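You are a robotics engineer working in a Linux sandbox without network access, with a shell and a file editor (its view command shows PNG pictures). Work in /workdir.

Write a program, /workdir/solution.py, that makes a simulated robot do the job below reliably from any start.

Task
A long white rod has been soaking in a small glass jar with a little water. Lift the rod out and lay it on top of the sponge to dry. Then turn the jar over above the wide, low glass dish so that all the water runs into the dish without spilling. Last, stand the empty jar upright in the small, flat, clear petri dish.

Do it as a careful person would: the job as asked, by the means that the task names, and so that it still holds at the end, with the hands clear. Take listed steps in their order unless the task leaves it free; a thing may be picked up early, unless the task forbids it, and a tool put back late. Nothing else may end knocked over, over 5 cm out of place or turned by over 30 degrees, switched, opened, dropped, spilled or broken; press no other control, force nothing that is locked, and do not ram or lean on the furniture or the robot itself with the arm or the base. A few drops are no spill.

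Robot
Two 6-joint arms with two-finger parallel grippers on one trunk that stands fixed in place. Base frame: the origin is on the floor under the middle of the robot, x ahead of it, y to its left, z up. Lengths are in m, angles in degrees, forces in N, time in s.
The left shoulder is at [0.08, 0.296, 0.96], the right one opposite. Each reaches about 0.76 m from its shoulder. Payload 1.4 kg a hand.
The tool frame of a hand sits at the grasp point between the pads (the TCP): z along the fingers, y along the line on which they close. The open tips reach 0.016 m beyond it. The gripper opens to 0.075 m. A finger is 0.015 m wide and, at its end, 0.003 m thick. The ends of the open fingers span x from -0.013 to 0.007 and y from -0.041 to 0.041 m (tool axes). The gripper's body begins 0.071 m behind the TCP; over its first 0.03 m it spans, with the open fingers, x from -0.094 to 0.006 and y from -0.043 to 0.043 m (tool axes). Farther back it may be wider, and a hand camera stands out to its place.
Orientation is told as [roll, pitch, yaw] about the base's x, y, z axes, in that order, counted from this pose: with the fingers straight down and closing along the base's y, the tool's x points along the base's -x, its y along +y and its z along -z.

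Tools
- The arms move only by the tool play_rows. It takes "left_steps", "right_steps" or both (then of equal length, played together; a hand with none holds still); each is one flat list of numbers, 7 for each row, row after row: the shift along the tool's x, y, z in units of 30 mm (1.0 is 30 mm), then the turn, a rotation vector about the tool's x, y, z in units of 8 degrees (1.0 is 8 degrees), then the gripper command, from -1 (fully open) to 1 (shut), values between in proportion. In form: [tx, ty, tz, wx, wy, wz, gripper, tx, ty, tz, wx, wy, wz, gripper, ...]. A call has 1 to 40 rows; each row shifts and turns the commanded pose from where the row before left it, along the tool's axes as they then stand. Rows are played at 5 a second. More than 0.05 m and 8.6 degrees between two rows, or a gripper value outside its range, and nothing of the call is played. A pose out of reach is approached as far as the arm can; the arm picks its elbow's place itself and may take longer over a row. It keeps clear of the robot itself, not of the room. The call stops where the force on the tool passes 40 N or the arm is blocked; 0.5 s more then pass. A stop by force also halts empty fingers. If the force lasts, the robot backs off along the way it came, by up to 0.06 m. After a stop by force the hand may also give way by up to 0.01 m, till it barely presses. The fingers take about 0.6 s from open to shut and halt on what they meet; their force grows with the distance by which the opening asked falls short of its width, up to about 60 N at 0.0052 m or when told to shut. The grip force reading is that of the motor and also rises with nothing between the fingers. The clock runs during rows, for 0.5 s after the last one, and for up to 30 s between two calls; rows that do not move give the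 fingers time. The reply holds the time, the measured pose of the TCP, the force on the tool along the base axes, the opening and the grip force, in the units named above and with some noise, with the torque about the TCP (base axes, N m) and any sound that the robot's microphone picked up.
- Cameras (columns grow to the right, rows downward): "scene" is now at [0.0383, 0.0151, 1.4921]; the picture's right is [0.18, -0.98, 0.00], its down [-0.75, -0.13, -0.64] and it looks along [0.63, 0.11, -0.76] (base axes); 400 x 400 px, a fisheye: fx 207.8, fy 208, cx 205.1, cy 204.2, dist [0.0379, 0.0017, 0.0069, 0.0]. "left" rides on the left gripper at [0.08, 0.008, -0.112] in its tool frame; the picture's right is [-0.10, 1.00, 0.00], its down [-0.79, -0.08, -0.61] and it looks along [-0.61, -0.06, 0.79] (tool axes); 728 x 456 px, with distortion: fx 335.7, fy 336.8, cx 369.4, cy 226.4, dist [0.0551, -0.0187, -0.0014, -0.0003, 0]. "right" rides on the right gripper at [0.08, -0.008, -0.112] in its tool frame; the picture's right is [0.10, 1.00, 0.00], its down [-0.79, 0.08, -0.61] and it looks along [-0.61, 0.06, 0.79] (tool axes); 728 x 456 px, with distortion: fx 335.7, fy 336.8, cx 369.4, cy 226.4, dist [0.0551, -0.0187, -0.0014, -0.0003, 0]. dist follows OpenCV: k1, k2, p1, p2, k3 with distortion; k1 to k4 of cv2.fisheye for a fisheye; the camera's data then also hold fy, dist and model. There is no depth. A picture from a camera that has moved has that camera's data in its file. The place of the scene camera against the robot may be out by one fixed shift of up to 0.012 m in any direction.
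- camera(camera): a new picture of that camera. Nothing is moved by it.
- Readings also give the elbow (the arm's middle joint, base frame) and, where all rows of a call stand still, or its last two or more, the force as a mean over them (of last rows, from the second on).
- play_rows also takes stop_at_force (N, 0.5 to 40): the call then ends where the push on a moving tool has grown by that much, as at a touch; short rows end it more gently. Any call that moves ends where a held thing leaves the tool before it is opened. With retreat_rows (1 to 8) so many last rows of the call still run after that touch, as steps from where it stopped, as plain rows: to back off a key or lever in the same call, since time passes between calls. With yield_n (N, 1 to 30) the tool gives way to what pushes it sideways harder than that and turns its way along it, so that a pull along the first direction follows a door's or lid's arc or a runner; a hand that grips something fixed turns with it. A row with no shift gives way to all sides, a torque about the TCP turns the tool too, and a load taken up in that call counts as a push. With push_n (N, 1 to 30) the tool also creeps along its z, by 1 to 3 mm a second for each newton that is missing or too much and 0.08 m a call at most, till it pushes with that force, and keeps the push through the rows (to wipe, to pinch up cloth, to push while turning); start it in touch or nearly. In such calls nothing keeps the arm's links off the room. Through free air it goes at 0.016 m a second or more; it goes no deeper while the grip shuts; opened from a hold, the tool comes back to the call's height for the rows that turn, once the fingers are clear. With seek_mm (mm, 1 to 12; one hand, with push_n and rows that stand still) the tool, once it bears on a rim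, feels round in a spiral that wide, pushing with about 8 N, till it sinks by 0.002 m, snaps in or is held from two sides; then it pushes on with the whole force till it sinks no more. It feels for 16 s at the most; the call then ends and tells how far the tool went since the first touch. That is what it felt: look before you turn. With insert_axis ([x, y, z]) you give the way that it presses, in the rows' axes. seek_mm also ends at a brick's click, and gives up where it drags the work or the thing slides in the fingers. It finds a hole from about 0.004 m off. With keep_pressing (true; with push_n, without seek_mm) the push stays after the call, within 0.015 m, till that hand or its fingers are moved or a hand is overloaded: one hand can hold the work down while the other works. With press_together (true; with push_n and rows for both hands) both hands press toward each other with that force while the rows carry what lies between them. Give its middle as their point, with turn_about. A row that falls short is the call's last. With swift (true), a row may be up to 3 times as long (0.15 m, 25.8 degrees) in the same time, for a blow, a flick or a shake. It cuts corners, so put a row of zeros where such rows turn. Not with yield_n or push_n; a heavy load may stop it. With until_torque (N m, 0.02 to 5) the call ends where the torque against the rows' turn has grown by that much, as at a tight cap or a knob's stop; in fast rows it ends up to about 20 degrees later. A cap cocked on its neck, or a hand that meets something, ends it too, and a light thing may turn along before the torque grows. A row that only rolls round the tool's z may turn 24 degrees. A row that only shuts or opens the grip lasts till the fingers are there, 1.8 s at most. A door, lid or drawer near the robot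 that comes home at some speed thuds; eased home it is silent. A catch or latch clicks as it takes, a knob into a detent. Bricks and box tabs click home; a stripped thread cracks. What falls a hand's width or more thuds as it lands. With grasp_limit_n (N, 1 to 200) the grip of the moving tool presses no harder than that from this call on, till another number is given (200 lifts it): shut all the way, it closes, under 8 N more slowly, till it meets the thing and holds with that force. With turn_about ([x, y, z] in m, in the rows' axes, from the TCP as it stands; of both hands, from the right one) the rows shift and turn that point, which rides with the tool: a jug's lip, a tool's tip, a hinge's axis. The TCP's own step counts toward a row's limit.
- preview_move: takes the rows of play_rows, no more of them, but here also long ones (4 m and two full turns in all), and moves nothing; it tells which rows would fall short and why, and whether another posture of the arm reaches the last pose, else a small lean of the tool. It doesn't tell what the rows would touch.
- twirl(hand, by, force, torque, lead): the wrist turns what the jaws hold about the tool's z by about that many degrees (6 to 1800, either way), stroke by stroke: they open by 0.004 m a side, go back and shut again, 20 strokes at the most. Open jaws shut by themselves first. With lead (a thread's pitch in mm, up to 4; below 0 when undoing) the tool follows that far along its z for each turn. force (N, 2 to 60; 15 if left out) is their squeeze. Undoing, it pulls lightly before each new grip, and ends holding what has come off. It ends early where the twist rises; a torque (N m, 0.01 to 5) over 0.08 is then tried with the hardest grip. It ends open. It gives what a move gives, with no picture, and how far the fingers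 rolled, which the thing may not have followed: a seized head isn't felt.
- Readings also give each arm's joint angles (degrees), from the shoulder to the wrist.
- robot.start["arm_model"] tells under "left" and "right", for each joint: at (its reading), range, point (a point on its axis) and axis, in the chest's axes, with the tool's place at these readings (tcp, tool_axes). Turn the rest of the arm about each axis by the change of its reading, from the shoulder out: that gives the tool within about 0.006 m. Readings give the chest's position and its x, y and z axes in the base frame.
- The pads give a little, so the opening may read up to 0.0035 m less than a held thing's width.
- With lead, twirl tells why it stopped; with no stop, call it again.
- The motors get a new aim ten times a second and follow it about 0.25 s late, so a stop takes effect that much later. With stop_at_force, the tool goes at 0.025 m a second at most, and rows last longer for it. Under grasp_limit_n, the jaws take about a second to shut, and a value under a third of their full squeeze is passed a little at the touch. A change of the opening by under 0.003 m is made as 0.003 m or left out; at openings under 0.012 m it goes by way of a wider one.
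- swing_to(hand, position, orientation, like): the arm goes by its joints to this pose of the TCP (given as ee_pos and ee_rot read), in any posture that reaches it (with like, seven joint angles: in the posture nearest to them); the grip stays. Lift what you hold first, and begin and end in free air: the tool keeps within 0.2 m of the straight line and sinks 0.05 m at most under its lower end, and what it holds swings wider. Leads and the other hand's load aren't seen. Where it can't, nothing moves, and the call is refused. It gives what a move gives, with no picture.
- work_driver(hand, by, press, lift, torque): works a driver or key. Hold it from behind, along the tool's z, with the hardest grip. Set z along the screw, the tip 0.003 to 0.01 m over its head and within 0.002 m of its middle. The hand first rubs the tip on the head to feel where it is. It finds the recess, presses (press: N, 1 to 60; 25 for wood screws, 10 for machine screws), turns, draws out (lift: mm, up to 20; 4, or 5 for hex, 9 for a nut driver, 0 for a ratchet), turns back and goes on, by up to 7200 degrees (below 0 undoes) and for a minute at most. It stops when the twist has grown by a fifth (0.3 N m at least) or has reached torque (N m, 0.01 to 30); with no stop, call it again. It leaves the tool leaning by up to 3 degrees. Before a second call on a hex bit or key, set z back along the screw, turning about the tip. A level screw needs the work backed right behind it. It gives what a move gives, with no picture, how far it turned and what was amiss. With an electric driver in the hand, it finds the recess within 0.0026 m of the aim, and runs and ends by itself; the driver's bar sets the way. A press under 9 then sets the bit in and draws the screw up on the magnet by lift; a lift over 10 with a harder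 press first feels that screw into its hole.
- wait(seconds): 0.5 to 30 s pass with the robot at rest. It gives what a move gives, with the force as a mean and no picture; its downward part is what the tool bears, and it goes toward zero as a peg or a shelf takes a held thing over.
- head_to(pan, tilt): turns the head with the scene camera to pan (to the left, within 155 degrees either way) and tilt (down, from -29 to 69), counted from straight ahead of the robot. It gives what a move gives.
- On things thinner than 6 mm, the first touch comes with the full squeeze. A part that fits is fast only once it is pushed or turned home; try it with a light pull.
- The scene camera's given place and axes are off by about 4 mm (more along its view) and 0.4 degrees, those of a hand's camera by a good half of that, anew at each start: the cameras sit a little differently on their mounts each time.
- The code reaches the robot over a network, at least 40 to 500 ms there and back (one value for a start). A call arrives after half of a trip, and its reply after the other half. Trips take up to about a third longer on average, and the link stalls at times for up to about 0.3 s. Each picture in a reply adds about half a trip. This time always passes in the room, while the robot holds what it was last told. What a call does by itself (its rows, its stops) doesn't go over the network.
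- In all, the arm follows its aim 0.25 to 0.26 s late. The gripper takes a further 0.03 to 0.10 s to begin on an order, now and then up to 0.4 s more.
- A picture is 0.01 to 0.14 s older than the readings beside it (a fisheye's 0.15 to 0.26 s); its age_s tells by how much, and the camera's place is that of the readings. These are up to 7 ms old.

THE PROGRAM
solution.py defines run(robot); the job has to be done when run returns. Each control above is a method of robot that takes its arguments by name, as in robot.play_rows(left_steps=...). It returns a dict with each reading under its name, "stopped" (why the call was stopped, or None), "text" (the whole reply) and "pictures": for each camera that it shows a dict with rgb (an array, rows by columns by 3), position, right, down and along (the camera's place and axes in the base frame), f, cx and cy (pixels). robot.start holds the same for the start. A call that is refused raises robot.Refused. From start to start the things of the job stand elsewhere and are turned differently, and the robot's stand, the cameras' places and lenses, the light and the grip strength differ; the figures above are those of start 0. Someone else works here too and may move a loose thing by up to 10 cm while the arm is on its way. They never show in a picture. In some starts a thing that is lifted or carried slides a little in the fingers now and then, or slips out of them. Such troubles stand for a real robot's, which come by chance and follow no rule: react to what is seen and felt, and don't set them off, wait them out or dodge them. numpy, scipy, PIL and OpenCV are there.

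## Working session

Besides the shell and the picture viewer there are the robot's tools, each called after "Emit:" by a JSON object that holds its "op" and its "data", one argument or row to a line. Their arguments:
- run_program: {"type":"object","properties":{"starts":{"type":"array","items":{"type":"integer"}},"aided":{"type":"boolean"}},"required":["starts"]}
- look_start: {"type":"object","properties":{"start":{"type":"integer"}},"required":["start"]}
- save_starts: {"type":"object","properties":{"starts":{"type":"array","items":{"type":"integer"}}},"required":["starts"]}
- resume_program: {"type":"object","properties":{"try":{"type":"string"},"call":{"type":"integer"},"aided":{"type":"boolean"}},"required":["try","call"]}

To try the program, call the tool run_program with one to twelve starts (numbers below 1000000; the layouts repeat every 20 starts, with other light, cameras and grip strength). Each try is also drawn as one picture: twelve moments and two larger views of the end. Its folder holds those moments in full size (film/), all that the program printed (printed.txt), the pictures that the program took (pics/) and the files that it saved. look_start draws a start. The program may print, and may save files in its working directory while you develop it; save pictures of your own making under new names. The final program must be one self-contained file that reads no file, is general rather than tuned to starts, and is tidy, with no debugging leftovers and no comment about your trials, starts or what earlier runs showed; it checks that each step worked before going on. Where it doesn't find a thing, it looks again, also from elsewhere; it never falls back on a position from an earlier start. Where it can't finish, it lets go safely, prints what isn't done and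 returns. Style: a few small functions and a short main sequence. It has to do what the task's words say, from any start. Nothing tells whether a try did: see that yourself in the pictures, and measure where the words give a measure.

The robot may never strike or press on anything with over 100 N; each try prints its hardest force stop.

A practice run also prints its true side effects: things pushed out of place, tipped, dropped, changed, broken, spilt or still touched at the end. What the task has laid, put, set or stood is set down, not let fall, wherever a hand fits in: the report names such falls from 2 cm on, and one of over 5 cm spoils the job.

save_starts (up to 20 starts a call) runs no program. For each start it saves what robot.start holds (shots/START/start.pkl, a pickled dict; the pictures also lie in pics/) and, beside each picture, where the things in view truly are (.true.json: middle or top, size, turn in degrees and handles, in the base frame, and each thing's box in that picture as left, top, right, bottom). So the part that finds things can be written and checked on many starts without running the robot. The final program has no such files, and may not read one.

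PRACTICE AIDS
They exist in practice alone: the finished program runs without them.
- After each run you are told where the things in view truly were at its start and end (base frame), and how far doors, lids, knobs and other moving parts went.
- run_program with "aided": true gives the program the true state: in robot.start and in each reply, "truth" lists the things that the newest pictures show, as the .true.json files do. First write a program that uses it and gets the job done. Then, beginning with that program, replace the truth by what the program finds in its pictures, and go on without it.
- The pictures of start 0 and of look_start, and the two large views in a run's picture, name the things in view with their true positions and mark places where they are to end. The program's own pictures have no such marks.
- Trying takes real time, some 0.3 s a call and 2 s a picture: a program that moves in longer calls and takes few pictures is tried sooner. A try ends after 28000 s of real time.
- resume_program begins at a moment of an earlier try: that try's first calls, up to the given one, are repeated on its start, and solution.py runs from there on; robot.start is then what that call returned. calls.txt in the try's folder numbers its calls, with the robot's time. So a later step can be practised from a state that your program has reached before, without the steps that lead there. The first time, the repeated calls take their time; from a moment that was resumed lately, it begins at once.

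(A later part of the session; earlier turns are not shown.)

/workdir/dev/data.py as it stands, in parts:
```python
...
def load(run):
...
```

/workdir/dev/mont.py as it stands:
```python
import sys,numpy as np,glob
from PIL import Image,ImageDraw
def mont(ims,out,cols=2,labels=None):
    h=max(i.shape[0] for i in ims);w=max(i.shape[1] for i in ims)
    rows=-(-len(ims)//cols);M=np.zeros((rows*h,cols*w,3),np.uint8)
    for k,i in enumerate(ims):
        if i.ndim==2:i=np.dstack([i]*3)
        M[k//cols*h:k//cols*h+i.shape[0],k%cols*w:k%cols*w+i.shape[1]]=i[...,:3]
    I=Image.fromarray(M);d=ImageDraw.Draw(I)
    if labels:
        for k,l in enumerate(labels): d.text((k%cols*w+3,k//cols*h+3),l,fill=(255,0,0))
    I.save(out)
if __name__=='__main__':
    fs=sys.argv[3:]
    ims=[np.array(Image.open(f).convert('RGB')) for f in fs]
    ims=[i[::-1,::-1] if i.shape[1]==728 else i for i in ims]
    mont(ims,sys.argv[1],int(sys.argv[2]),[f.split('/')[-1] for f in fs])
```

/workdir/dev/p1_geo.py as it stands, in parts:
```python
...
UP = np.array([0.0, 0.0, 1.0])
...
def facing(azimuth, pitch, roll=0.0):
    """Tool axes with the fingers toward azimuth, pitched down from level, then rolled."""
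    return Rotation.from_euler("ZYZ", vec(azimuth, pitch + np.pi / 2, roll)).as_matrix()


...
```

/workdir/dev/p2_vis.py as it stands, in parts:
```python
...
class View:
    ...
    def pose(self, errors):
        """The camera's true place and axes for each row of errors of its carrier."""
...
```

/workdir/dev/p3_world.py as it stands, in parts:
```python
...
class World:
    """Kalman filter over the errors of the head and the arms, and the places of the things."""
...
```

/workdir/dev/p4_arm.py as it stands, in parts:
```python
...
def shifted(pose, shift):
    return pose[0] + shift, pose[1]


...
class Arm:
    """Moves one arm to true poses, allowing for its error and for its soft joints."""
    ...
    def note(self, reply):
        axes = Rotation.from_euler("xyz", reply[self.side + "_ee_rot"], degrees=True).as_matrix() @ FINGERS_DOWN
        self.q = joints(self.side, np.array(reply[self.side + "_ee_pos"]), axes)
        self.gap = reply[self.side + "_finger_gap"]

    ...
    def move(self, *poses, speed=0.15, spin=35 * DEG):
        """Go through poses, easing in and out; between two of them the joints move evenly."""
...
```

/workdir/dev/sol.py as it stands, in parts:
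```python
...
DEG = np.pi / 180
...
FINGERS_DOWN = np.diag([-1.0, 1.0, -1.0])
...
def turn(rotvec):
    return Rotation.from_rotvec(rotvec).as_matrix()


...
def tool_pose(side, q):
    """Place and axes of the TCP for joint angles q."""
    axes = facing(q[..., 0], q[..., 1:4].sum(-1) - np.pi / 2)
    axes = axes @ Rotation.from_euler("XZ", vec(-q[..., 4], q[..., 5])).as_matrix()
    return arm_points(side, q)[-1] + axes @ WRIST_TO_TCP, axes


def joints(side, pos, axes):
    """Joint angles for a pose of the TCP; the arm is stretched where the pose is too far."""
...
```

Emit:
{"op": "run_program", "data": {
  "starts": [5],
  "aided": true
}}

```text
start 5: the program ran to its end; ended at 114 s after 72 calls; force stops 0; side effects: rod jar tipped; rod jar is still touched; picture: runs/010_start5/film.png
truly, at the start (base frame, m): white stirring rod middle [0.651, -0.029, 0.98], turned -45.0 degrees; sponge middle [0.515, -0.084, 0.896]; rod jar middle [0.636, -0.014, 0.935], turned -45.0 degrees; crystallising dish middle [0.602, 0.195, 0.922], turned -37.0 degrees; petri dish middle [0.632, -0.16, 0.887], turned -132.0 degrees; lab wipes box middle [0.545, 0.468, 1.051], turned -56.0 degrees; masking tape roll middle [0.771, -0.255, 0.904], turned -45.0 degrees
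truly, at the end (base frame, m): sponge middle [0.515, -0.084, 0.896]; rod jar middle [0.563, 0.22, 0.997], turned -58.0 degrees; crystallising dish middle [0.6, 0.198, 0.922], turned -38.0 degrees; petri dish middle [0.632, -0.16, 0.887], turned -132.0 degrees; lab wipes box middle [0.545, 0.468, 1.051], turned -56.0 degrees; grey spray bottle middle [0.607, 0.643, 1.035], turned -55.0 degrees
  -0.155] [-12.   5.]
jar grasp 0.013833300891363306 [ 0. 40.] 0.065
  loc 50 right jar OK [0.89 0.89] [ 0.625 -0.009] [-13.   8.]
  loc 50 right petri -- [0.   0.02] [ 0.62  -0.155] [-12.   5.]
  loc 52 right jar OK [0.94 0.95] [ 0.624 -0.009] [-14.   8.]
  loc 52 right petri -- [0.   0.02] [ 0.619 -0.155] [-13.   5.]
  loc 56 right jar OK [0.59 0.6 ] [ 0.624 -0.009] [-14.   8.]
jar gap 0.0626
    ~ call 59 92.5 rod jar [0.628, -0.02, 0.938] tilt 4 yaw -46.0
    ~ call 60 93.9 rod jar [0.632, -0.018, 0.951] tilt 2 yaw -46.0
    ~ call 61 95.3 rod jar [0.635, -0.017, 0.945] tilt 2 yaw -46.0
    ~ call 62 96.7 rod jar [0.636, -0.016, 0.955] tilt 1 yaw -46.0
    ~ call 63 98.0 rod jar [0.637, -0.016, 0.961] tilt 0 yaw -46.0
jar gap 0.0626 [ 0.03  -2.204 -0.792 -2.228  0.142  0.073]
pour 0 16 24 [0.555 0.168 1.099]
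pour 25 10 37 [0.555 0.168 1.072]
pour 50 17 49 [0.555 0.168 1.057]
pour 70 17 64 [0.555 0.168 1.033]
pour 85 15 77 [0.555 0.168 1.01 ]
pour 100 12 90 [0.555 0.168 1.003]
pour 113 5 104 [0.555 0.168 1.007]
pour 113 -10 114 [0.555 0.168 1.025]
pour 113 -20 120 [0.555 0.168 1.035]
    ~ call 65 100.4 rod jar [0.601, -0.033, 1.043] tilt 0 yaw -46.0
    ~ call 68 104.4 rod jar [0.56, 0.196, 1.056] tilt 24 yaw -31.0
    ~ call 69 105.8 rod jar [0.562, 0.199, 1.05] tilt 24 yaw -31.0
    ~ call 70 107.2 rod jar [0.563, 0.199, 1.043] tilt 23 yaw -31.0
    ~ call 71 110.8 rod jar [0.558, 0.224, 1.034] tilt 47 yaw -44.0
    ~ call 72 113.8 rod jar [0.563, 0.22, 0.997] tilt 59 yaw -58.0
    ~ call 72 113.8 ing dish [0.6, 0.198, 0.922] tilt 0 yaw -38.0
    ! 72 stops so far: 1
    ! 72 stopped in row 10 (right hand): the arm was blocked; the commanded pose is now the measured one
Traceback (most recent call last):
  File "solution.py", line 784, in run
    try: _run(spy)
         ~~~~^^^^^
  File "solution.py", line 740, in run
    pour(robot, arm, world, held)
    ~~~~^^^^^^^^^^^^^^^^^^^^^^^^^
  File "solution.py", line 697, in pour
    arm.move(pose, spin=15 * DEG)
    ~~~~~~~~^^^^^^^^^^^^^^^^^^^^^
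  File "solution.py", line 453, in move
    self.play(np.array([np.interp(ticks, times, column) for column in fine.T]).T)
    ~~~~~~~~~^^^^^^^^^^^^^^^^^^^^^^^^^^^^^^^^^^^^^^^^^^^^^^^^^^^^^^^^^^^^^^^^^^^^
  File "solution.py", line 440, in play
    raise Trouble("the %s arm was stopped: %s" % (self.side, reply["stopped"]))
<run_path>.Trouble: the right arm was stopped: stopped in row 10 (right hand): the arm was blocked; the commanded pose is now the measured one
```

```bash
cd /workdir; sed -n 22,70p runs/010_start5/printed.txt; ls runs/010_start5/pics/*.png | xargs -n1 basename | tr '\n' ' '
```

```text
    ~ call 17 31.1 rod jar [0.638, -0.017, 0.935] tilt 0 yaw -46.0
rod gap 0.0063
    ~ call 19 34.4 ring rod [0.641, -0.018, 1.092] tilt 2 yaw -43.0
rod gap 0.0063
lay 0.03200000000000003 [-20.  80.] 1 [13.553 36.498 71.71  61.866 -1.215 96.911]
    ~ call 21 38.6 ring rod [0.589, 0.092, 1.229] tilt 96 yaw 44.0
  loc 23 scene sponge OK [0.96 0.96] [ 0.504 -0.078  0.444] [-11.   6.]
    ~ call 24 42.8 ring rod [0.524, -0.07, 1.028] tilt 91 yaw -173.0
  loc 25 right sponge -- [0.45 0.39] [ 0.504 -0.078  0.444] [-11.   6.]
  loc 25 right jar -- [0.  0.5] [ 0.626 -0.008] [-12.   9.]
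  loc 25 right petri OK [0.71 0.62] [ 0.621 -0.155] [-11.   5.]
  loc 26 scene sponge OK [0.96 0.96] [ 0.504 -0.078  0.445] [-11.   6.]
    ~ call 27 46.8 ring rod [0.513, -0.075, 0.933] tilt 90 yaw -173.0
    ~ call 28 48.1 ring rod [0.515, -0.076, 0.939] tilt 90 yaw -173.0
    ~ call 29 49.5 ring rod [0.514, -0.077, 0.943] tilt 90 yaw -173.0
  loc 30 right sponge -- [0.51 0.48] [ 0.504 -0.078  0.445] [-11.   6.]
  loc 30 right petri OK [0.72 0.65] [ 0.62  -0.155] [-12.   5.]
  loc 31 scene sponge OK [0.84 0.85] [ 0.504 -0.078  0.445] [-11.   6.]
    ~ call 32 52.8 ring rod [0.513, -0.078, 0.927] tilt 90 yaw -173.0
    ~ call 34 55.6 ring rod [0.514, -0.077, 0.925] tilt 90 yaw -173.0
    ~ call 35 57.2 ring rod [0.514, -0.077, 0.918] tilt 90 yaw -173.0
    ~ call 37 58.5 ring rod [0.514, -0.077, 0.916] tilt 90 yaw -173.0
  loc 44 right sponge -- [0.32 0.32] [ 0.504 -0.078  0.445] [-11.   6.]
  loc 44 right jar OK [0.88 0.88] [ 0.625 -0.008] [-13.   9.]
  loc 44 right dish OK [0.86 0.86] [0.592 0.203] [-10.   8.]
  loc 44 right petri OK [0.45 0.51] [ 0.62  -0.155] [-12.   5.]
jar grasp 0.013833300891363306 [ 0. 40.] 0.065
  loc 50 right jar OK [0.89 0.89] [ 0.625 -0.009] [-13.   8.]
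  loc 50 right petri -- [0.   0.02] [ 0.62  -0.155] [-12.   5.]
  loc 52 right jar OK [0.94 0.95] [ 0.624 -0.009] [-14.   8.]
  loc 52 right petri -- [0.   0.02] [ 0.619 -0.155] [-13.   5.]
  loc 56 right jar OK [0.59 0.6 ] [ 0.624 -0.009] [-14.   8.]
jar gap 0.0626
    ~ call 59 92.5 rod jar [0.628, -0.02, 0.938] tilt 4 yaw -46.0
    ~ call 60 93.9 rod jar [0.632, -0.018, 0.951] tilt 2 yaw -46.0
    ~ call 61 95.3 rod jar [0.635, -0.017, 0.945] tilt 2 yaw -46.0
    ~ call 62 96.7 rod jar [0.636, -0.016, 0.955] tilt 1 yaw -46.0
    ~ call 63 98.0 rod jar [0.637, -0.016, 0.961] tilt 0 yaw -46.0
jar gap 0.0626 [ 0.03  -2.204 -0.792 -2.228  0.142  0.073]
pour 0 16 24 [0.555 0.168 1.099]
pour 25 10 37 [0.555 0.168 1.072]
pour 50 17 49 [0.555 0.168 1.057]
pour 70 17 64 [0.555 0.168 1.033]
pour 85 15 77 [0.555 0.168 1.01 ]
pour 100 12 90 [0.555 0.168 1.003]
pour 113 5 104 [0.555 0.168 1.007]
pour 113 -10 114 [0.555 0.168 1.025]
pour 113 -20 120 [0.555 0.168 1.035]
    ~ call 65 100.4 rod jar [0.601, -0.033, 1.043] tilt 0 yaw -46.0
000_left.png 000_right.png 000_scene.png 002_scene.png 005_right.png 007_right.png 010_right.png 011_scene.png 015_right.png 018_right.png 022_right.png 024_right.png 027_right.png 028_scene.png 030_right.png 031_scene.png 036_right.png 037_scene.png 043_right.png 046_right.png 050_right.png 053_right.png 060_right.png 063_right.png 068_right.png 070_right.png 077_right.png 080_right.png 081_scene.png 
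```

View /workdir/runs/010_start5/film.png

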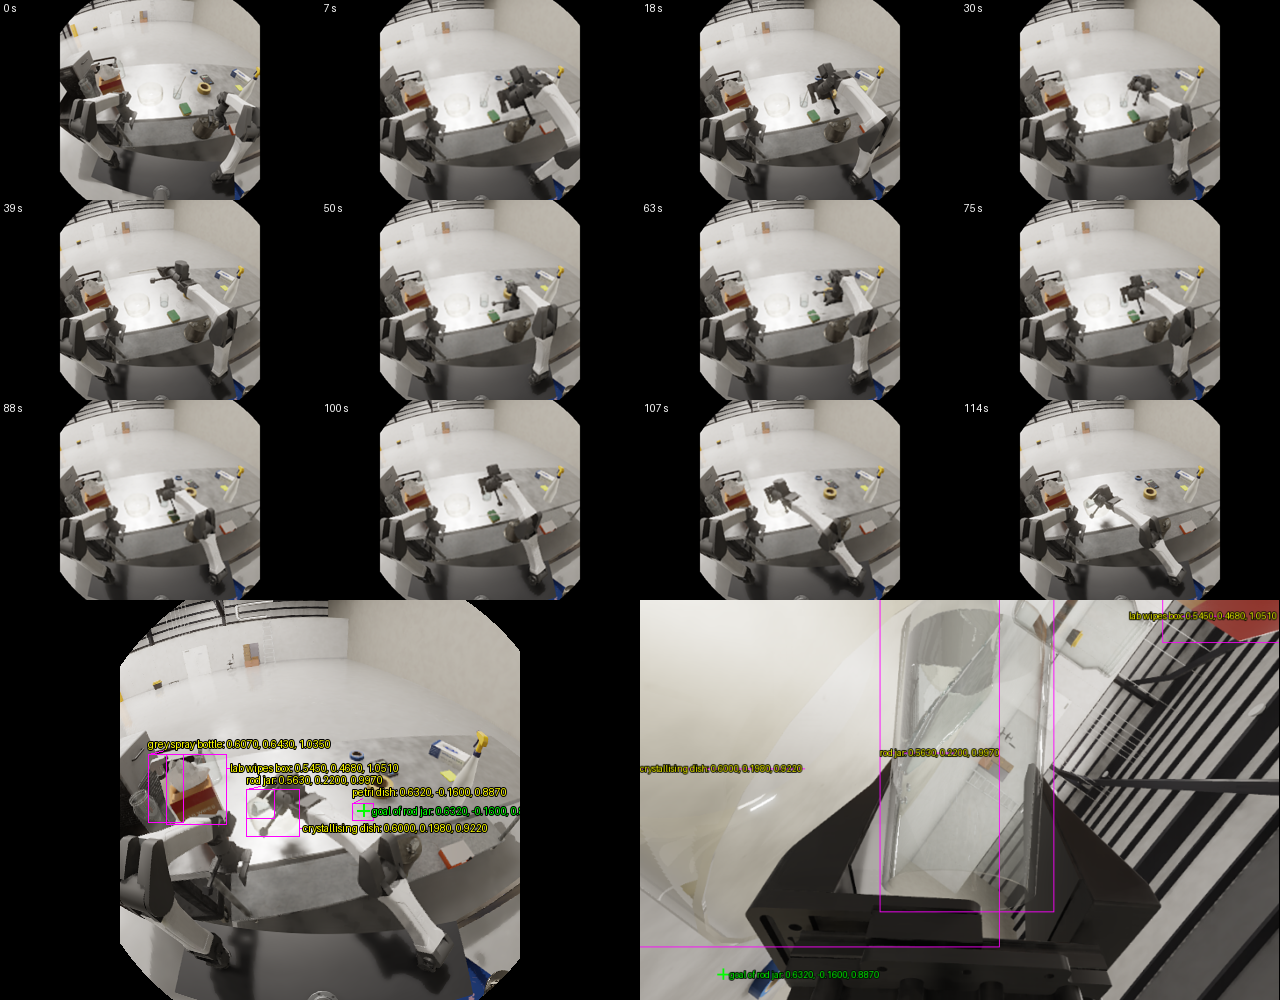

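```bash
cd /workdir/dev; cat > lg.py <<'E'
import pickle,sys,numpy as np
from sol import *
np.set_printoptions(precision=1,suppress=True,linewidth=200)
st,L=pickle.load(open(sys.argv[1]+'/log.pkl','rb'));a,b=int(sys.argv[2]),int(sys.argv[3])
def P(r): return np.array(r['right_ee_pos']),Rotation.from_euler("xyz", r["right_ee_rot"], degrees=True).as_matrix() @ FINGERS_DOWN
p,R=P(st)
for e in L:
    r=e['reply']
    if e['name']=='play_rows' and 'right_steps' in e['args']:
        for row in np.reshape(e['args']['right_steps'],(-1,7)):
            p=p+R@row[:3]*0.03;R=R@turn(row[3:6]*8*DEG)
        if a<=e['n']<=b:
            m,M=P(r)
            print(e['n'],e['stack'][1:3],len(e['args']['right_steps'])//7,'cmd',np.degrees(joints('right',p,R)),'err',np.degrees(joints('right',m,M)-joints('right',p,R)),'dp',(m-p)*1000,'F',r['right_contact_force'],'gap',r['right_finger_gap'])
        if r['stopped']: p,R=P(r); print(r['text'])
E
python3 lg.py ../runs/010_start5 44 80
```

```text
45 ['move', 'reach'] 10 cmd [27.6 29.8 72.2 21.7 -1.8 -0.4] err [-0.1 -0.6 -0.4  0.7 -0.1  0. ] dp [-0.8 -2.   6.2] F [-2.0, -1.1, 0.0] gap 0.0745
46 ['move', 'settle'] 4 cmd [27.7 30.6 72.5 21.4 -1.5 -0.3] err [-0.1 -0.8  0.1 -0.1  0.  -0.2] dp [-0.1 -1.4  7.7] F [-4.9, -2.3, 0.5] gap 0.0745
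47 ['move', 'settle'] 4 cmd [27.7 31.  72.2 22.  -1.5 -0.1] err [-0.1 -0.6  0.5 -0.7 -0.  -0.1] dp [ 0.5 -0.8  4.5] F [-2.8, -2.3, -0.5] gap 0.0745
48 ['move', 'settle'] 4 cmd [27.7 30.9 71.7 22.6 -1.4 -0.1] err [-0.1 -0.5  0.7 -0.6  0.1  0. ] dp [-0.4 -1.4  1.5] F [-3.9, -2.7, -3.6] gap 0.0745
49 ['move', 'settle'] 4 cmd [27.7 30.8 71.5 22.6 -1.5 -0.3] err [-0.1 -0.5  0.4 -0.2  0.   0.2] dp [-0.6 -0.7  2.4] F [-0.9, -0.8, -0.3] gap 0.0745
51 ['move', 'reach'] 6 cmd [27.8 39.1 64.1 21.8 -1.5 -0.2] err [-0.2 -0.6  0.4 -0.2  0.1  0.1] dp [-0.1 -1.7  3.9] F [-6.0, -3.2, -1.5] gap 0.0745
53 ['move', 'settle'] 4 cmd [28.  38.9 64.9 21.7 -1.6 -0.3] err [-0.2 -0.4  0.1 -0.4  0.1  0.1] dp [ 1.2 -1.5  4.1] F [1.9, -0.2, 2.1] gap 0.0745
54 ['move', 'reach'] 10 cmd [28.  51.1 50.7 23.7 -1.6 -0.3] err [-0.1 -0.8  0.4 -0.3  0.1  0.1] dp [ 0.  -0.6  6.9] F [-7.6, -5.2, -1.6] gap 0.0745
55 ['move', 'settle'] 4 cmd [27.9 51.4 50.6 23.6 -1.5 -0.3] err [-0.1 -0.6  0.  -0.2  0.2 -0. ] dp [ 0.7 -0.2  6.8] F [-5.6, -2.6, -0.5] gap 0.0745
57 ['grip', 'pick_jar'] 3 cmd [27.9 51.4 50.6 23.6 -1.5 -0.3] err [-0.  -0.4 -0.2 -0.1  0.  -0. ] dp [1.1 0.  6.6] F [-0.1, 0.1, 2.2] gap 0.0626
59 ['move', 'reach'] 6 cmd [27.8 53.  41.1 31.6 -1.6 -0.3] err [-0.   0.1  1.9  0.9  0.1  0. ] dp [ -6.4  -3.6 -17.8] F [-9.4, -5.4, -5.2] gap 0.0626
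60 ['move', 'settle'] 4 cmd [27.8 52.3 39.9 30.7 -1.6 -0.3] err [-0.   1.   0.5  2.6 -0.1 -0. ] dp [ -7.4  -4.3 -22.9] F [-6.3, -4.0, -5.1] gap 0.0626
61 ['move', 'settle'] 4 cmd [27.7 51.5 40.7 29.  -1.5 -0.3] err [ 0.   1.9  1.3  2.  -0.2  0.1] dp [ -6.7  -3.8 -36.5] F [9.0, 3.9, -0.8] gap 0.0626
62 ['move', 'settle'] 4 cmd [27.7 50.6 40.3 29.2 -1.4 -0.3] err [-0.   2.3  0.7  2.3 -0.1 -0.1] dp [ -5.   -3.7 -38. ] F [6.3, 3.4, -1.4] gap 0.0626
63 ['move', 'settle'] 4 cmd [27.8 50.1 40.7 29.  -1.4 -0.2] err [-0.   2.7 -0.4  2.6 -0.2  0.1] dp [ -3.6  -2.8 -34.9] F [14.4, 8.3, 0.0] gap 0.0626
65 ['move', 'pour'] 8 cmd [27.8 43.5 32.2 43.7 -1.4 -0. ] err [ 0.   2.   1.4  2.  -0.2 -0. ] dp [ -1.8  -1.3 -37.3] F [0.2, -0.5, -5.6] gap 0.0626
68 ['move', 'reach'] 15 cmd [47.3 52.2 35.2  8.2 -4.7  0.8] err [-0.1  0.9  0.5  3.5  0.1  0. ] dp [ -0.9  -2.5 -29.3] F [8.2, 8.1, 1.9] gap 0.0626
69 ['move', 'settle'] 4 cmd [47.4 53.2 35.4  7.2 -4.9  0.7] err [-0.1  0.4  1.1  3.1  0.4  0.1] dp [ -2.   -2.8 -25.8] F [0.9, 0.9, -0.1] gap 0.0626
70 ['move', 'settle'] 4 cmd [47.4 53.9 35.   7.4 -5.2  0.6] err [-0.2  0.4  1.1  3.2  0.5  0.1] dp [ -2.   -3.1 -27.1] F [1.7, 0.6, -0.1] gap 0.0626
71 ['move', 'pour'] 14 cmd [44.8 60.9 25.2 11.3 -2.7 49.9] err [ 0.3  0.6  1.3  2.9 -0.3 -0.9] dp [ -2.7  -0.2 -30.7] F [-11.2, -11.5, -5.9] gap 0.0623
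72 ['move', 'pour'] 10 cmd [44.1 54.2 43.3 -0.  -2.  69.7] err [ 0.   2.7  0.6  6.1 -1.3 -1.5] dp [  1.5  -4.4 -63.8] F [-2.1, -1.0, -0.4] gap 0.0623
clock: 113.8
left_ee_pos: [0.3071, 0.2981, 0.8842]
left_ee_rot: [-0.4, -0.5, -0.4]
left_contact_force: [-0.1, -0.1, 0.6]
left_moment: [-0.03, 0.03, -0.01]
left_finger_gap: 0.0749
left_finger_force: 0.1
left_joint angles: [0.2, 7.9, 0.0, 118.4, 53.2, 89.6, -0.2]
left_elbow: [0.1159, 0.3, 1.221]
right_ee_pos: [0.5559, 0.2235, 1.0324]
right_ee_rot: [72.0, -21.8, -42.5]
right_contact_force: [-2.1, -1.0, -0.4]
right_moment: [0.04, -0.06, 0.03]
right_finger_gap: 0.0623
right_finger_force: 50.2
right_joint angles: [44.1, 56.8, 0.0, 44.0, 5.9, 93.3, 68.2]
right_elbow: [0.2331, -0.132, 1.105]
right joints allow a turn about the tool's z of: [40.0, -60.0]
chest position: [-0.0001, -0.0, 0.9601]
chest axes: [[1.0, 0.0, 0.0], [0.0, 1.0, 0.0], [0.0, 0.0, 1.0]]
head pan, tilt: [0.1, 45.0]
stops so far: 1
stopped in row 10 (right hand): the arm was blocked; the commanded pose is now the measured one
```

```bash
cd /workdir; python3 dev/mont.py m0.png 2 runs/010_start5/pics/{030,043,050,053,063,068,070,077}_right.png
```

```text
(no output)
```

View /workdir/m0.png

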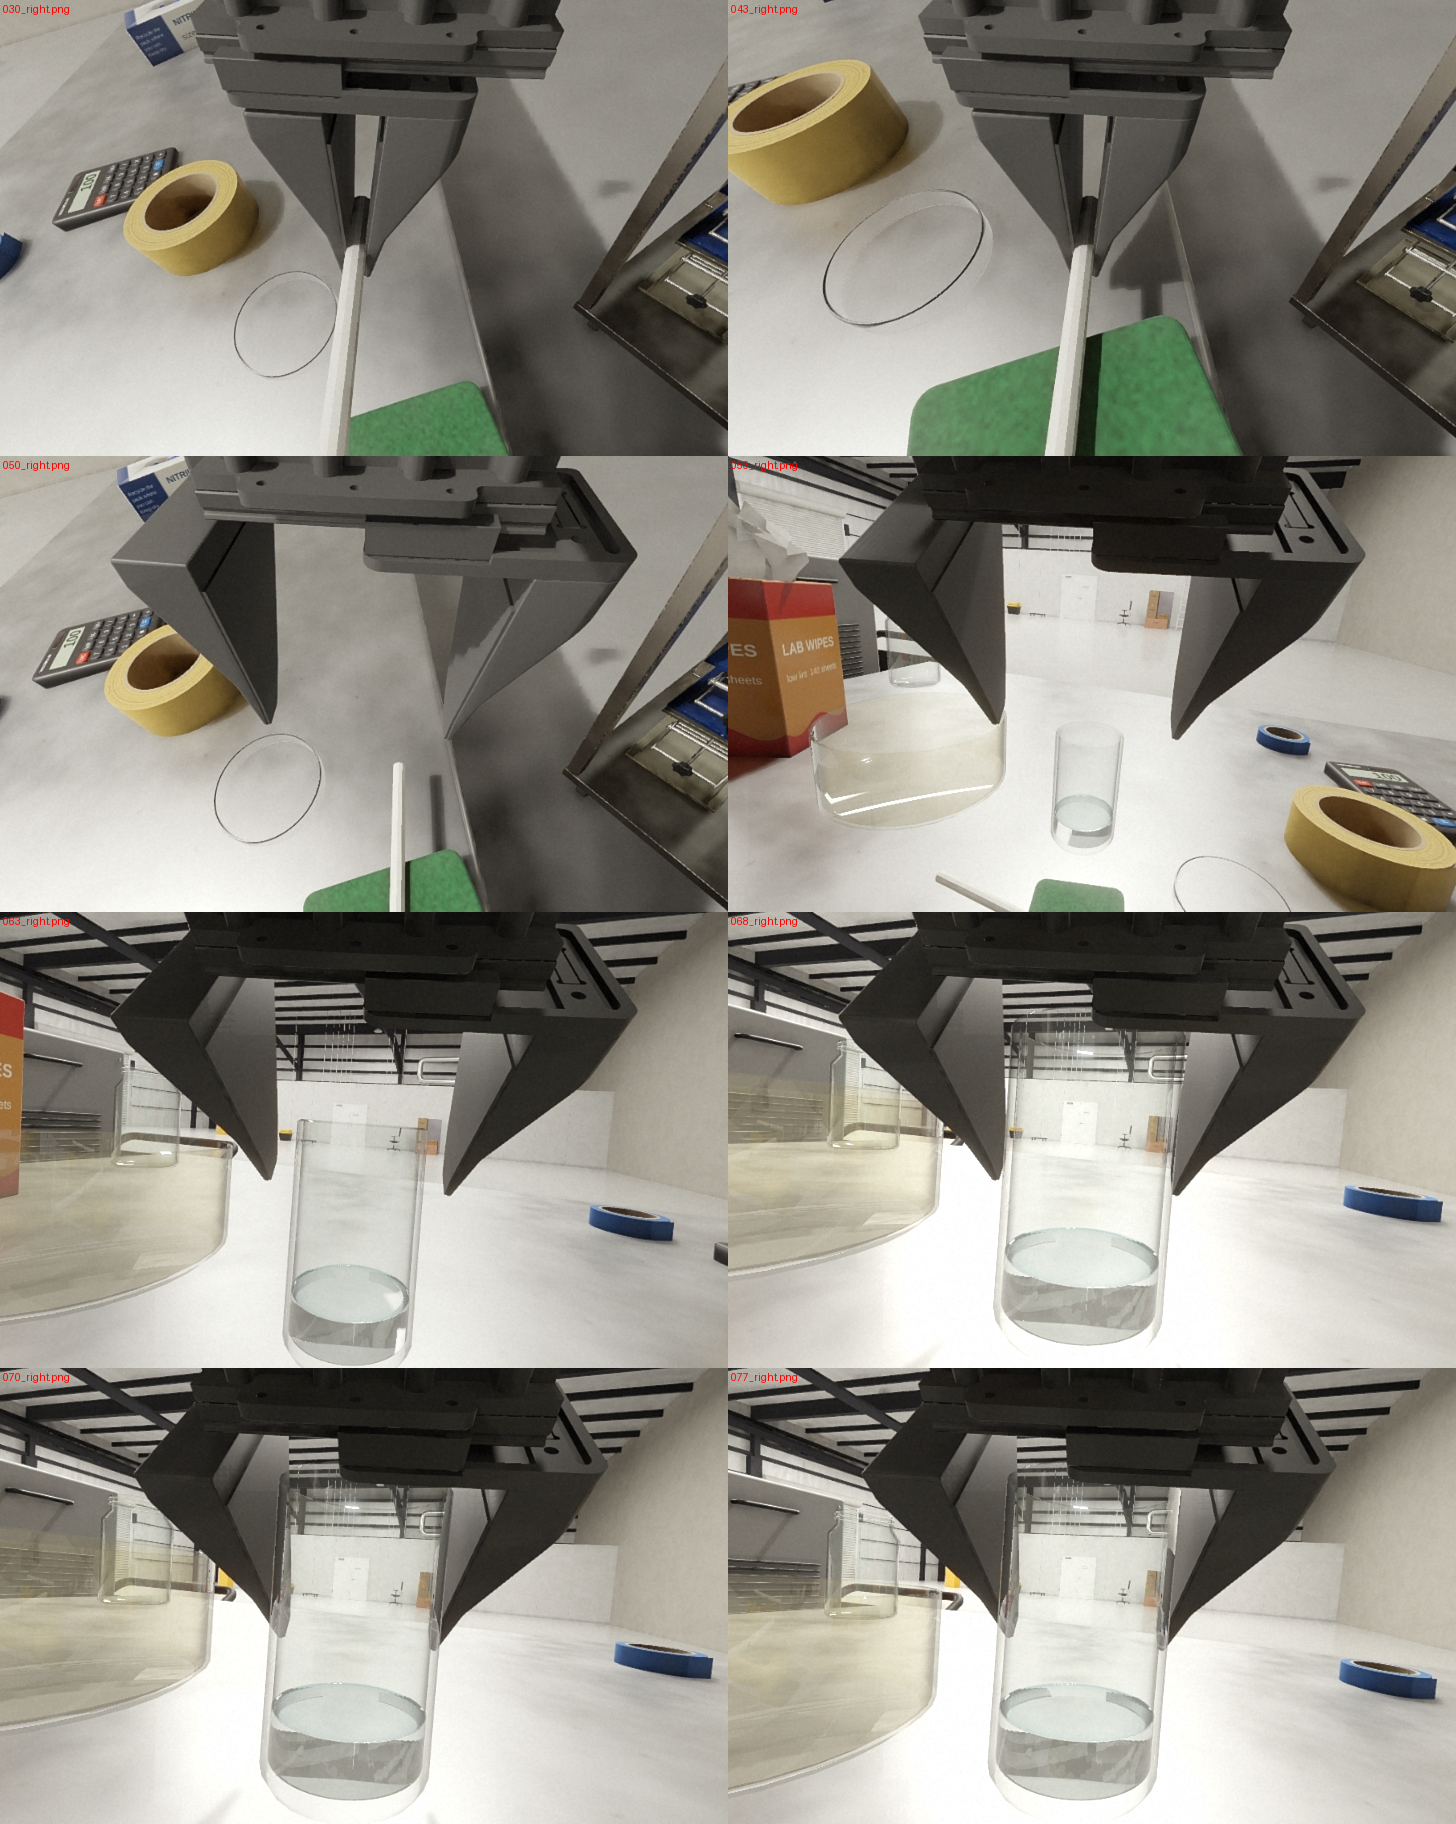

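```bash
cd /workdir/dev; python3 - <<'E'
s=open('lg.py').read()
s=s.replace("        for row in np","        if len(sys.argv)>4 and np.linalg.norm(last[0]-p)>float(sys.argv[4]): p,R=last; print('rebase')\n        last=P(r)\n        for row in np").replace("p,R=P(st)","p,R=last=P(st)").replace("; print(r['text'])","; print(r['stopped'])")
open('lg.py','w').write(s)
E
python3 lg.py ../runs/010_start5 57 80 0.02
```

```text
57 ['grip', 'pick_jar'] 3 cmd [27.9 51.4 50.6 23.6 -1.5 -0.3] err [-0.  -0.4 -0.2 -0.1  0.  -0. ] dp [1.1 0.  6.6] F [-0.1, 0.1, 2.2] gap 0.0626
59 ['move', 'reach'] 6 cmd [27.8 53.  41.1 31.6 -1.6 -0.3] err [-0.   0.1  1.9  0.9  0.1  0. ] dp [ -6.4  -3.6 -17.8] F [-9.4, -5.4, -5.2] gap 0.0626
60 ['move', 'settle'] 4 cmd [27.8 52.3 39.9 30.7 -1.6 -0.3] err [-0.   1.   0.5  2.6 -0.1 -0. ] dp [ -7.4  -4.3 -22.9] F [-6.3, -4.0, -5.1] gap 0.0626
rebase
61 ['move', 'settle'] 4 cmd [27.7 52.6 41.  31.8 -1.5 -0.3] err [ 0.   0.8  1.  -0.7 -0.1  0.1] dp [  0.2   0.3 -13.3] F [9.0, 3.9, -0.8] gap 0.0626
62 ['move', 'settle'] 4 cmd [27.7 51.9 40.1 32.2 -1.5 -0.3] err [-0.   1.   0.8 -0.7 -0.1 -0.1] dp [  1.1  -0.1 -14.9] F [6.3, 3.4, -1.4] gap 0.0626
63 ['move', 'settle'] 4 cmd [27.8 51.5 40.4 32.1 -1.5 -0.2] err [-0.   1.3 -0.1 -0.4 -0.1  0.1] dp [  2.3   0.6 -11.9] F [14.4, 8.3, 0.0] gap 0.0626
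65 ['move', 'pour'] 8 cmd [27.8 49.4 23.  51.2 -1.5 -0. ] err [ 0.  -3.8 10.6 -5.5 -0.1 -0. ] dp [ -1.4  -0.9 -17.1] F [0.2, -0.5, -5.6] gap 0.0626
68 ['move', 'reach'] 15 cmd [47.2 54.1 33.5 12.1 -4.5  2.1] err [ 0.1 -1.   2.3 -0.3 -0.2 -1.3] dp [-1.5 -2.5 -4.7] F [8.2, 8.1, 1.9] gap 0.0626
69 ['move', 'settle'] 4 cmd [47.2 54.9 34.3 10.7 -4.6  2. ] err [ 0.  -1.3  2.2 -0.5  0.2 -1.2] dp [-1.9 -2.5 -1. ] F [0.9, 0.9, -0.1] gap 0.0626
70 ['move', 'settle'] 4 cmd [47.3 55.4 34.1 10.8 -5.   2. ] err [-0.  -1.1  2.  -0.2  0.3 -1.2] dp [-1.6 -2.6 -2.2] F [1.7, 0.6, -0.1] gap 0.0626
71 ['move', 'pour'] 14 cmd [44.7 61.5 26.3 13.6 -2.5 51.1] err [ 0.3  0.   0.1  0.6 -0.5 -2.1] dp [-2.   0.5 -4.8] F [-11.2, -11.5, -5.9] gap 0.0623
72 ['move', 'pour'] 10 cmd [44.  54.7 44.5  2.2 -1.8 70.8] err [ 0.1  2.2 -0.7  3.8 -1.5 -2.6] dp [  2.9  -3.3 -38.2] F [-2.1, -1.0, -0.4] gap 0.0623
stopped in row 10 (right hand): the arm was blocked; the commanded pose is now the measured one
```

```bash
cd /workdir; cat > solution.py <<'E'
import numpy as np
def run(robot):
    def go(tag,row,n,**k):
        r=robot.play_rows(right_steps=list(row+[1])*n,**k)
        print(tag,n,r['clock'],r['right_ee_pos'],r['right_ee_rot'],r['right_joint angles'],r['right_contact_force'],r['stopped'])
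    go('still',[0,0,0,0,0,0],40)
    go('slowx',[0,0.02,0,0,0,0],30)
    go('roll',[0,0,0,0,0,0.2],20)
    go('rollb',[0,0,0,0,0,-0.1],40)
    go('back',[0,0,-0.1,0,0,0],20)
    go('still',[0,0,0,0,0,0],4)
    for i in range(4): go('up',[-0.03,0,-0.03,0,0,0],4)
    for i in range(4): go('dn',[0.03,0,0.03,0,0,0],4)
E
```

```text
(no output)
```

Emit:
{"op": "resume_program", "data": {
  "try": "010_start5",
  "call": 65,
  "aided": true
}}

```text
start 5: the program ran to its end; ended at 146 s after 14 calls; force stops 0; side effects: rod jar is still touched; picture: runs/011_start5/film.png
truly, at the start (base frame, m): white stirring rod middle [0.651, -0.029, 0.98], turned -45.0 degrees; sponge middle [0.515, -0.084, 0.896]; rod jar middle [0.636, -0.014, 0.935], turned -45.0 degrees; crystallising dish middle [0.602, 0.195, 0.922], turned -37.0 degrees; petri dish middle [0.632, -0.16, 0.887], turned -132.0 degrees; lab wipes box middle [0.545, 0.468, 1.051], turned -56.0 degrees; masking tape roll middle [0.771, -0.255, 0.904], turned -45.0 degrees
truly, at the end (base frame, m): white stirring rod middle [0.514, -0.077, 0.916], turned -173.0 degrees; sponge middle [0.515, -0.084, 0.896]; rod jar middle [0.547, -0.039, 1.079], turned -45.0 degrees; crystallising dish middle [0.602, 0.195, 0.922], turned -37.0 degrees; petri dish middle [0.632, -0.16, 0.887], turned -132.0 degrees; lab wipes box middle [0.545, 0.468, 1.051], turned -56.0 degrees; masking tape roll middle [0.771, -0.255, 0.904], turned -45.0 degrees
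still 40 109.0 [0.6018, -0.0199, 1.0773] [-1.7, -55.3, 27.9] [27.8, 45.5, 0.0, 33.6, 45.6, 91.6, -0.1] [3.0, 1.7, -2.8] None
slowx 30 115.6 [0.5918, -0.0059, 1.0934] [-1.5, -56.6, 28.1] [29.6, 45.4, 0.0, 30.7, 47.3, 92.8, 0.8] [0.2, -0.4, -1.5] None
roll 20 120.4 [0.5913, -0.004, 1.0771] [36.0, -45.1, -20.0] [27.3, 41.6, 0.0, 41.7, 41.5, 91.3, 31.2] [-6.0, -2.9, -7.2] None
rollb 40 129.0 [0.5926, -0.0058, 1.0801] [-1.1, -55.6, 27.3] [29.6, 44.8, 0.0, 34.3, 45.4, 93.0, 1.3] [-2.1, -2.0, -5.3] None
back 20 133.6 [0.5468, -0.0271, 1.112] [-1.1, -55.5, 27.6] [30.1, 30.0, 0.0, 51.5, 43.0, 93.1, 1.4] [6.9, 4.2, 1.0] None
still 4 134.9 [0.5467, -0.027, 1.1119] [-1.1, -55.5, 27.6] [30.1, 30.0, 0.0, 51.5, 43.0, 93.1, 1.4] [7.2, 3.9, 1.8] None
up 4 136.3 [0.5458, -0.0276, 1.1203] [-1.1, -56.1, 27.6] [30.1, 29.9, 0.0, 50.1, 44.0, 93.1, 1.4] [-2.5, -0.9, -6.0] None
up 4 137.7 [0.5441, -0.0281, 1.1258] [-1.1, -56.3, 27.6] [30.2, 29.8, 0.0, 48.9, 45.0, 93.2, 1.4] [-5.8, -3.3, -8.6] None
up 4 139.3 [0.5412, -0.0292, 1.135] [-1.1, -56.7, 27.6] [30.2, 29.8, 0.0, 47.0, 46.6, 93.2, 1.4] [-8.2, -6.4, -11.8] None
up 4 140.7 [0.5403, -0.0301, 1.1436] [-1.0, -57.1, 27.6] [30.2, 30.2, 0.0, 44.4, 48.3, 93.2, 1.4] [-5.7, -3.9, -7.8] None
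dn 4 142.2 [0.541, -0.0295, 1.1314] [-1.1, -55.8, 27.7] [30.2, 30.4, 0.0, 46.2, 47.6, 93.2, 1.4] [-2.7, -1.9, -5.5] None
dn 4 143.6 [0.5436, -0.0282, 1.1254] [-1.1, -55.8, 27.7] [30.2, 30.4, 0.0, 47.6, 46.2, 93.2, 1.4] [6.4, 3.3, 1.9] None
dn 4 145.0 [0.5444, -0.0272, 1.118] [-1.2, -55.5, 27.7] [30.2, 30.1, 0.0, 49.9, 44.6, 93.2, 1.4] [0.8, 0.3, -1.8] None
dn 4 146.4 [0.5464, -0.0268, 1.1126] [-1.1, -55.5, 27.7] [30.2, 29.9, 0.0, 51.4, 43.2, 93.2, 1.4] [6.3, 3.4, 1.2] None
```

```bash
cd /workdir/dev; python3 - <<'E'
import pickle,numpy as np
from sol import *
st,L=pickle.load(open('../runs/010_start5/log.pkl','rb'))
rows=[e for e in L if e['n']==72][0]['args']['right_steps']
print(np.reshape(rows,(-1,7)).round(2))
for e in L:
    r=e['reply']
    if e['n'] in (55,63,65,68,70,71,72):
        R=Rotation.from_euler("xyz", r["right_ee_rot"], degrees=True).as_matrix() @ FINGERS_DOWN
        q=joints('right',np.array(r['right_ee_pos']),R);p,A=tool_pose('right',q+e['mean'][12:18])
        t=[t for t in r['truth'] if t['name']=='rod jar'][0]
        print(e['n'],np.degrees(e['mean'][12:18]).round(1),p.round(4),(A.T@(np.array(t['centre'])-p)*1000).round(1),t['tilt'],np.degrees(np.arcsin(-A[2,2])).round(1))
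print(t)
open('../solution.py','w').write('''
import numpy as np
from scipy.spatial.transform import Rotation
def run(robot):
    def go(tag,rows,**k):
        r=robot.play_rows(right_steps=list(rows),**k)
        print(tag,r['clock'],r['right_ee_pos'],r['right_ee_rot'],r['right_joint angles'],r['right_contact_force'],r['stopped'],[(t['centre'],t.get('tilt')) for t in r['truth'] if t['name'] in('rod jar','crystallising dish')])
    R=Rotation.from_euler("xyz", robot.start["right_ee_rot"], degrees=True).as_matrix() @ np.diag([-1.,1,-1])
    go('up',(list(R.T@[-0.01,-0.01,0.04]/0.03/4)+[0,0,0,1])*4)
    go('pour',%r)
'''%rows)
E
```

```text
[[ 0.01 -0.01  0.    0.   -0.    0.09  1.  ]
 [ 0.02 -0.02  0.01  0.   -0.    0.22  1.  ]
 [ 0.03 -0.03  0.    0.   -0.    0.31  1.  ]
 [ 0.03 -0.03 -0.    0.   -0.    0.31  1.  ]
 [ 0.02 -0.03 -0.01  0.   -0.    0.31  1.  ]
 [ 0.02 -0.04 -0.02  0.   -0.    0.31  1.  ]
 [ 0.02 -0.04 -0.02  0.   -0.    0.31  1.  ]
 [ 0.01 -0.04 -0.03  0.   -0.    0.31  1.  ]
 [ 0.01 -0.03 -0.02  0.   -0.    0.22  1.  ]
 [ 0.   -0.01 -0.01  0.   -0.    0.09  1.  ]]
55 [-0.5  2.1 -2.4  5.4  1.5  0.2] [ 0.6273 -0.0069  0.9426] [  2.7 -13.9   8.6] 0 39.9
63 [-0.4  2.  -2.5  5.6  1.5  0.3] [ 0.6284 -0.0068  0.9745] [  8.2 -12.1  11.3] 0 39.7
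65 [-0.4  2.  -2.5  5.6  1.5  0.3] [ 0.5924 -0.0249  1.0572] [  8.4 -11.1  12.2] 0 39.9
68 [-0.4  2.  -2.5  5.6  1.5  0.3] [0.5446 0.2039 1.0718] [ 13.6 -16.4   9.8] 24 15.5
70 [-0.4  2.  -2.5  5.6  1.5  0.3] [0.5473 0.207  1.0589] [ 13.7 -16.6  10. ] 23 15.9
71 [-0.4  2.  -2.5  5.6  1.5  0.3] [0.5521 0.2267 1.0497] [  4.9 -14.7   7. ] 47 17.2
72 [-0.4  2.  -2.5  5.6  1.5  0.3] [0.5536 0.2199 1.008 ] [-2.8 -9.4 10.6] 59 21.7
{'name': 'rod jar', 'centre': [0.563, 0.22, 0.997], 'size': [0.066, 0.066, 0.11], 'yaw': -58.0, 'tilt': 59, 'foot_top_z': [0.935, 1.059]}
```

Emit:
{"op": "resume_program", "data": {
  "try": "010_start5",
  "call": 71,
  "aided": true
}}

```text
start 5: the program ran to its end; ended at 115 s after 2 calls; force stops 0; side effects: rod jar tipped; rod jar is still touched; picture: runs/012_start5/film.png
truly, at the start (base frame, m): white stirring rod middle [0.651, -0.029, 0.98], turned -45.0 degrees; sponge middle [0.515, -0.084, 0.896]; rod jar middle [0.636, -0.014, 0.935], turned -45.0 degrees; crystallising dish middle [0.602, 0.195, 0.922], turned -37.0 degrees; petri dish middle [0.632, -0.16, 0.887], turned -132.0 degrees; lab wipes box middle [0.545, 0.468, 1.051], turned -56.0 degrees; masking tape roll middle [0.771, -0.255, 0.904], turned -45.0 degrees
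truly, at the end (base frame, m): sponge middle [0.515, -0.084, 0.896]; rod jar middle [0.549, 0.221, 1.042], turned -54.0 degrees; crystallising dish middle [0.602, 0.195, 0.922], turned -37.0 degrees; petri dish middle [0.632, -0.16, 0.887], turned -132.0 degrees; lab wipes box middle [0.545, 0.468, 1.051], turned -56.0 degrees; grey spray bottle middle [0.607, 0.643, 1.035], turned -55.0 degrees
up 111.9 [0.5447, 0.2205, 1.0986] [72.3, -40.1, -36.4] [45.0, 58.2, 0.0, 26.3, 19.0, 93.0, 49.3] [7.6, 7.3, -0.2] None [([0.549, 0.214, 1.058], 46), ([0.602, 0.195, 0.922], 0)]
pour 114.5 [0.5428, 0.2176, 1.0827] [74.5, -21.4, -42.5] [44.3, 51.6, 0.0, 44.3, 8.5, 92.4, 68.5] [14.1, 13.0, 0.3] None [([0.549, 0.221, 1.042], 60), ([0.602, 0.195, 0.922], 0)]
```

```bash
cd /workdir; python3 - <<'E'
s=open('solution.py').read()
a=s.index("    go('up'")
rows=s[s.index("go('pour',")+10:].strip()[:-1]
s=s[:a]+"    rows=%s\n    go('a',rows[:49]);go('b',rows[49:63]);go('c',rows[63:]);go('d',[0,0,0,0,0,0,1]*20)\n    robot.camera(camera='right');robot.camera(camera='left');robot.camera(camera='scene')\n"%rows
open('solution.py','w').write(s)
E
```

```text
(no output)
```

Emit:
{"op": "resume_program", "data": {
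  "try": "010_start5",
  "call": 71,
  "aided": true
}}

```text
start 5: the program ran to its end; ended at 120 s after 7 calls; force stops 0; side effects: rod jar tipped; rod jar is still touched; picture: runs/013_start5/film.png
truly, at the start (base frame, m): white stirring rod middle [0.651, -0.029, 0.98], turned -45.0 degrees; sponge middle [0.515, -0.084, 0.896]; rod jar middle [0.636, -0.014, 0.935], turned -45.0 degrees; crystallising dish middle [0.602, 0.195, 0.922], turned -37.0 degrees; petri dish middle [0.632, -0.16, 0.887], turned -132.0 degrees; lab wipes box middle [0.545, 0.468, 1.051], turned -56.0 degrees; masking tape roll middle [0.771, -0.255, 0.904], turned -45.0 degrees
truly, at the end (base frame, m): sponge middle [0.515, -0.084, 0.896]; rod jar middle [0.563, 0.225, 1.008], turned -56.0 degrees; crystallising dish middle [0.602, 0.195, 0.922], turned -37.0 degrees; petri dish middle [0.632, -0.16, 0.887], turned -132.0 degrees; lab wipes box middle [0.545, 0.468, 1.051], turned -56.0 degrees; grey spray bottle middle [0.607, 0.643, 1.035], turned -55.0 degrees
a 112.5 [0.5555, 0.2316, 1.051] [74.6, -26.2, -41.4] [44.5, 58.6, 0.0, 38.3, 6.9, 92.7, 63.7] [11.0, 10.8, 0.1] None [([0.562, 0.228, 1.016], 57), ([0.602, 0.195, 0.922], 0)]
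b 113.6 [0.5546, 0.2293, 1.0448] [74.6, -22.0, -42.5] [44.3, 57.0, 0.0, 43.0, 4.2, 92.6, 67.9] [14.6, 13.3, -1.0] None [([0.563, 0.225, 1.008], 60), ([0.602, 0.195, 0.922], 0)]
c 114.5 [0.555, 0.2284, 1.045] [74.8, -21.3, -42.8] [44.2, 56.7, 0.0, 43.7, 3.7, 92.6, 68.6] [14.2, 14.0, -0.1] None [([0.563, 0.225, 1.008], 61), ([0.602, 0.195, 0.922], 0)]
d 119.1 [0.5548, 0.2285, 1.0446] [74.8, -21.3, -42.8] [44.2, 56.7, 0.0, 43.8, 3.7, 92.6, 68.7] [7.4, 7.4, -2.3] None [([0.563, 0.225, 1.008], 61), ([0.602, 0.195, 0.922], 0)]
```

```bash
cd /workdir/dev; cat p1_geo.py p2_vis.py p3_world.py p4_arm.py > ../solution.py; cat >> ../solution.py <<'E'
def run(robot):
    w=World();w['right']=0;arm=Arm(robot,w,'right')
    top=(np.array([0.56,-0.38,0.95]),facing(-0.15,40*DEG))
    def go(tag,n,dz,calls):
        arm.aim=arm.q;arm.move(shifted(arm.pose(),0.06*UP),top)
        z=top[0][2]
        for i in range(calls):
            r=robot.play_rows(right_steps=(list(top[1].T@[0,0,-dz/0.03])+[0,0,0,-1])*n);z-=n*dz
            arm.note(r)
            print(tag,i,r['clock'],'lag',round((r['right_ee_pos'][2]-z)*1000),r['right_ee_pos'],r['right_contact_force'],r['stopped'])
            if r['stopped']: break
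    arm.move((np.array([0.4,-0.35,1.0]),facing(0,70*DEG)),top)
    go('long',40,0.003,1)
    go('fast',12,0.012,1)
    go('four',4,0.003,11)
    go('eight',8,0.002,8)
    go('slow',40,0.001,3)
E
```

```text
(no output)
```

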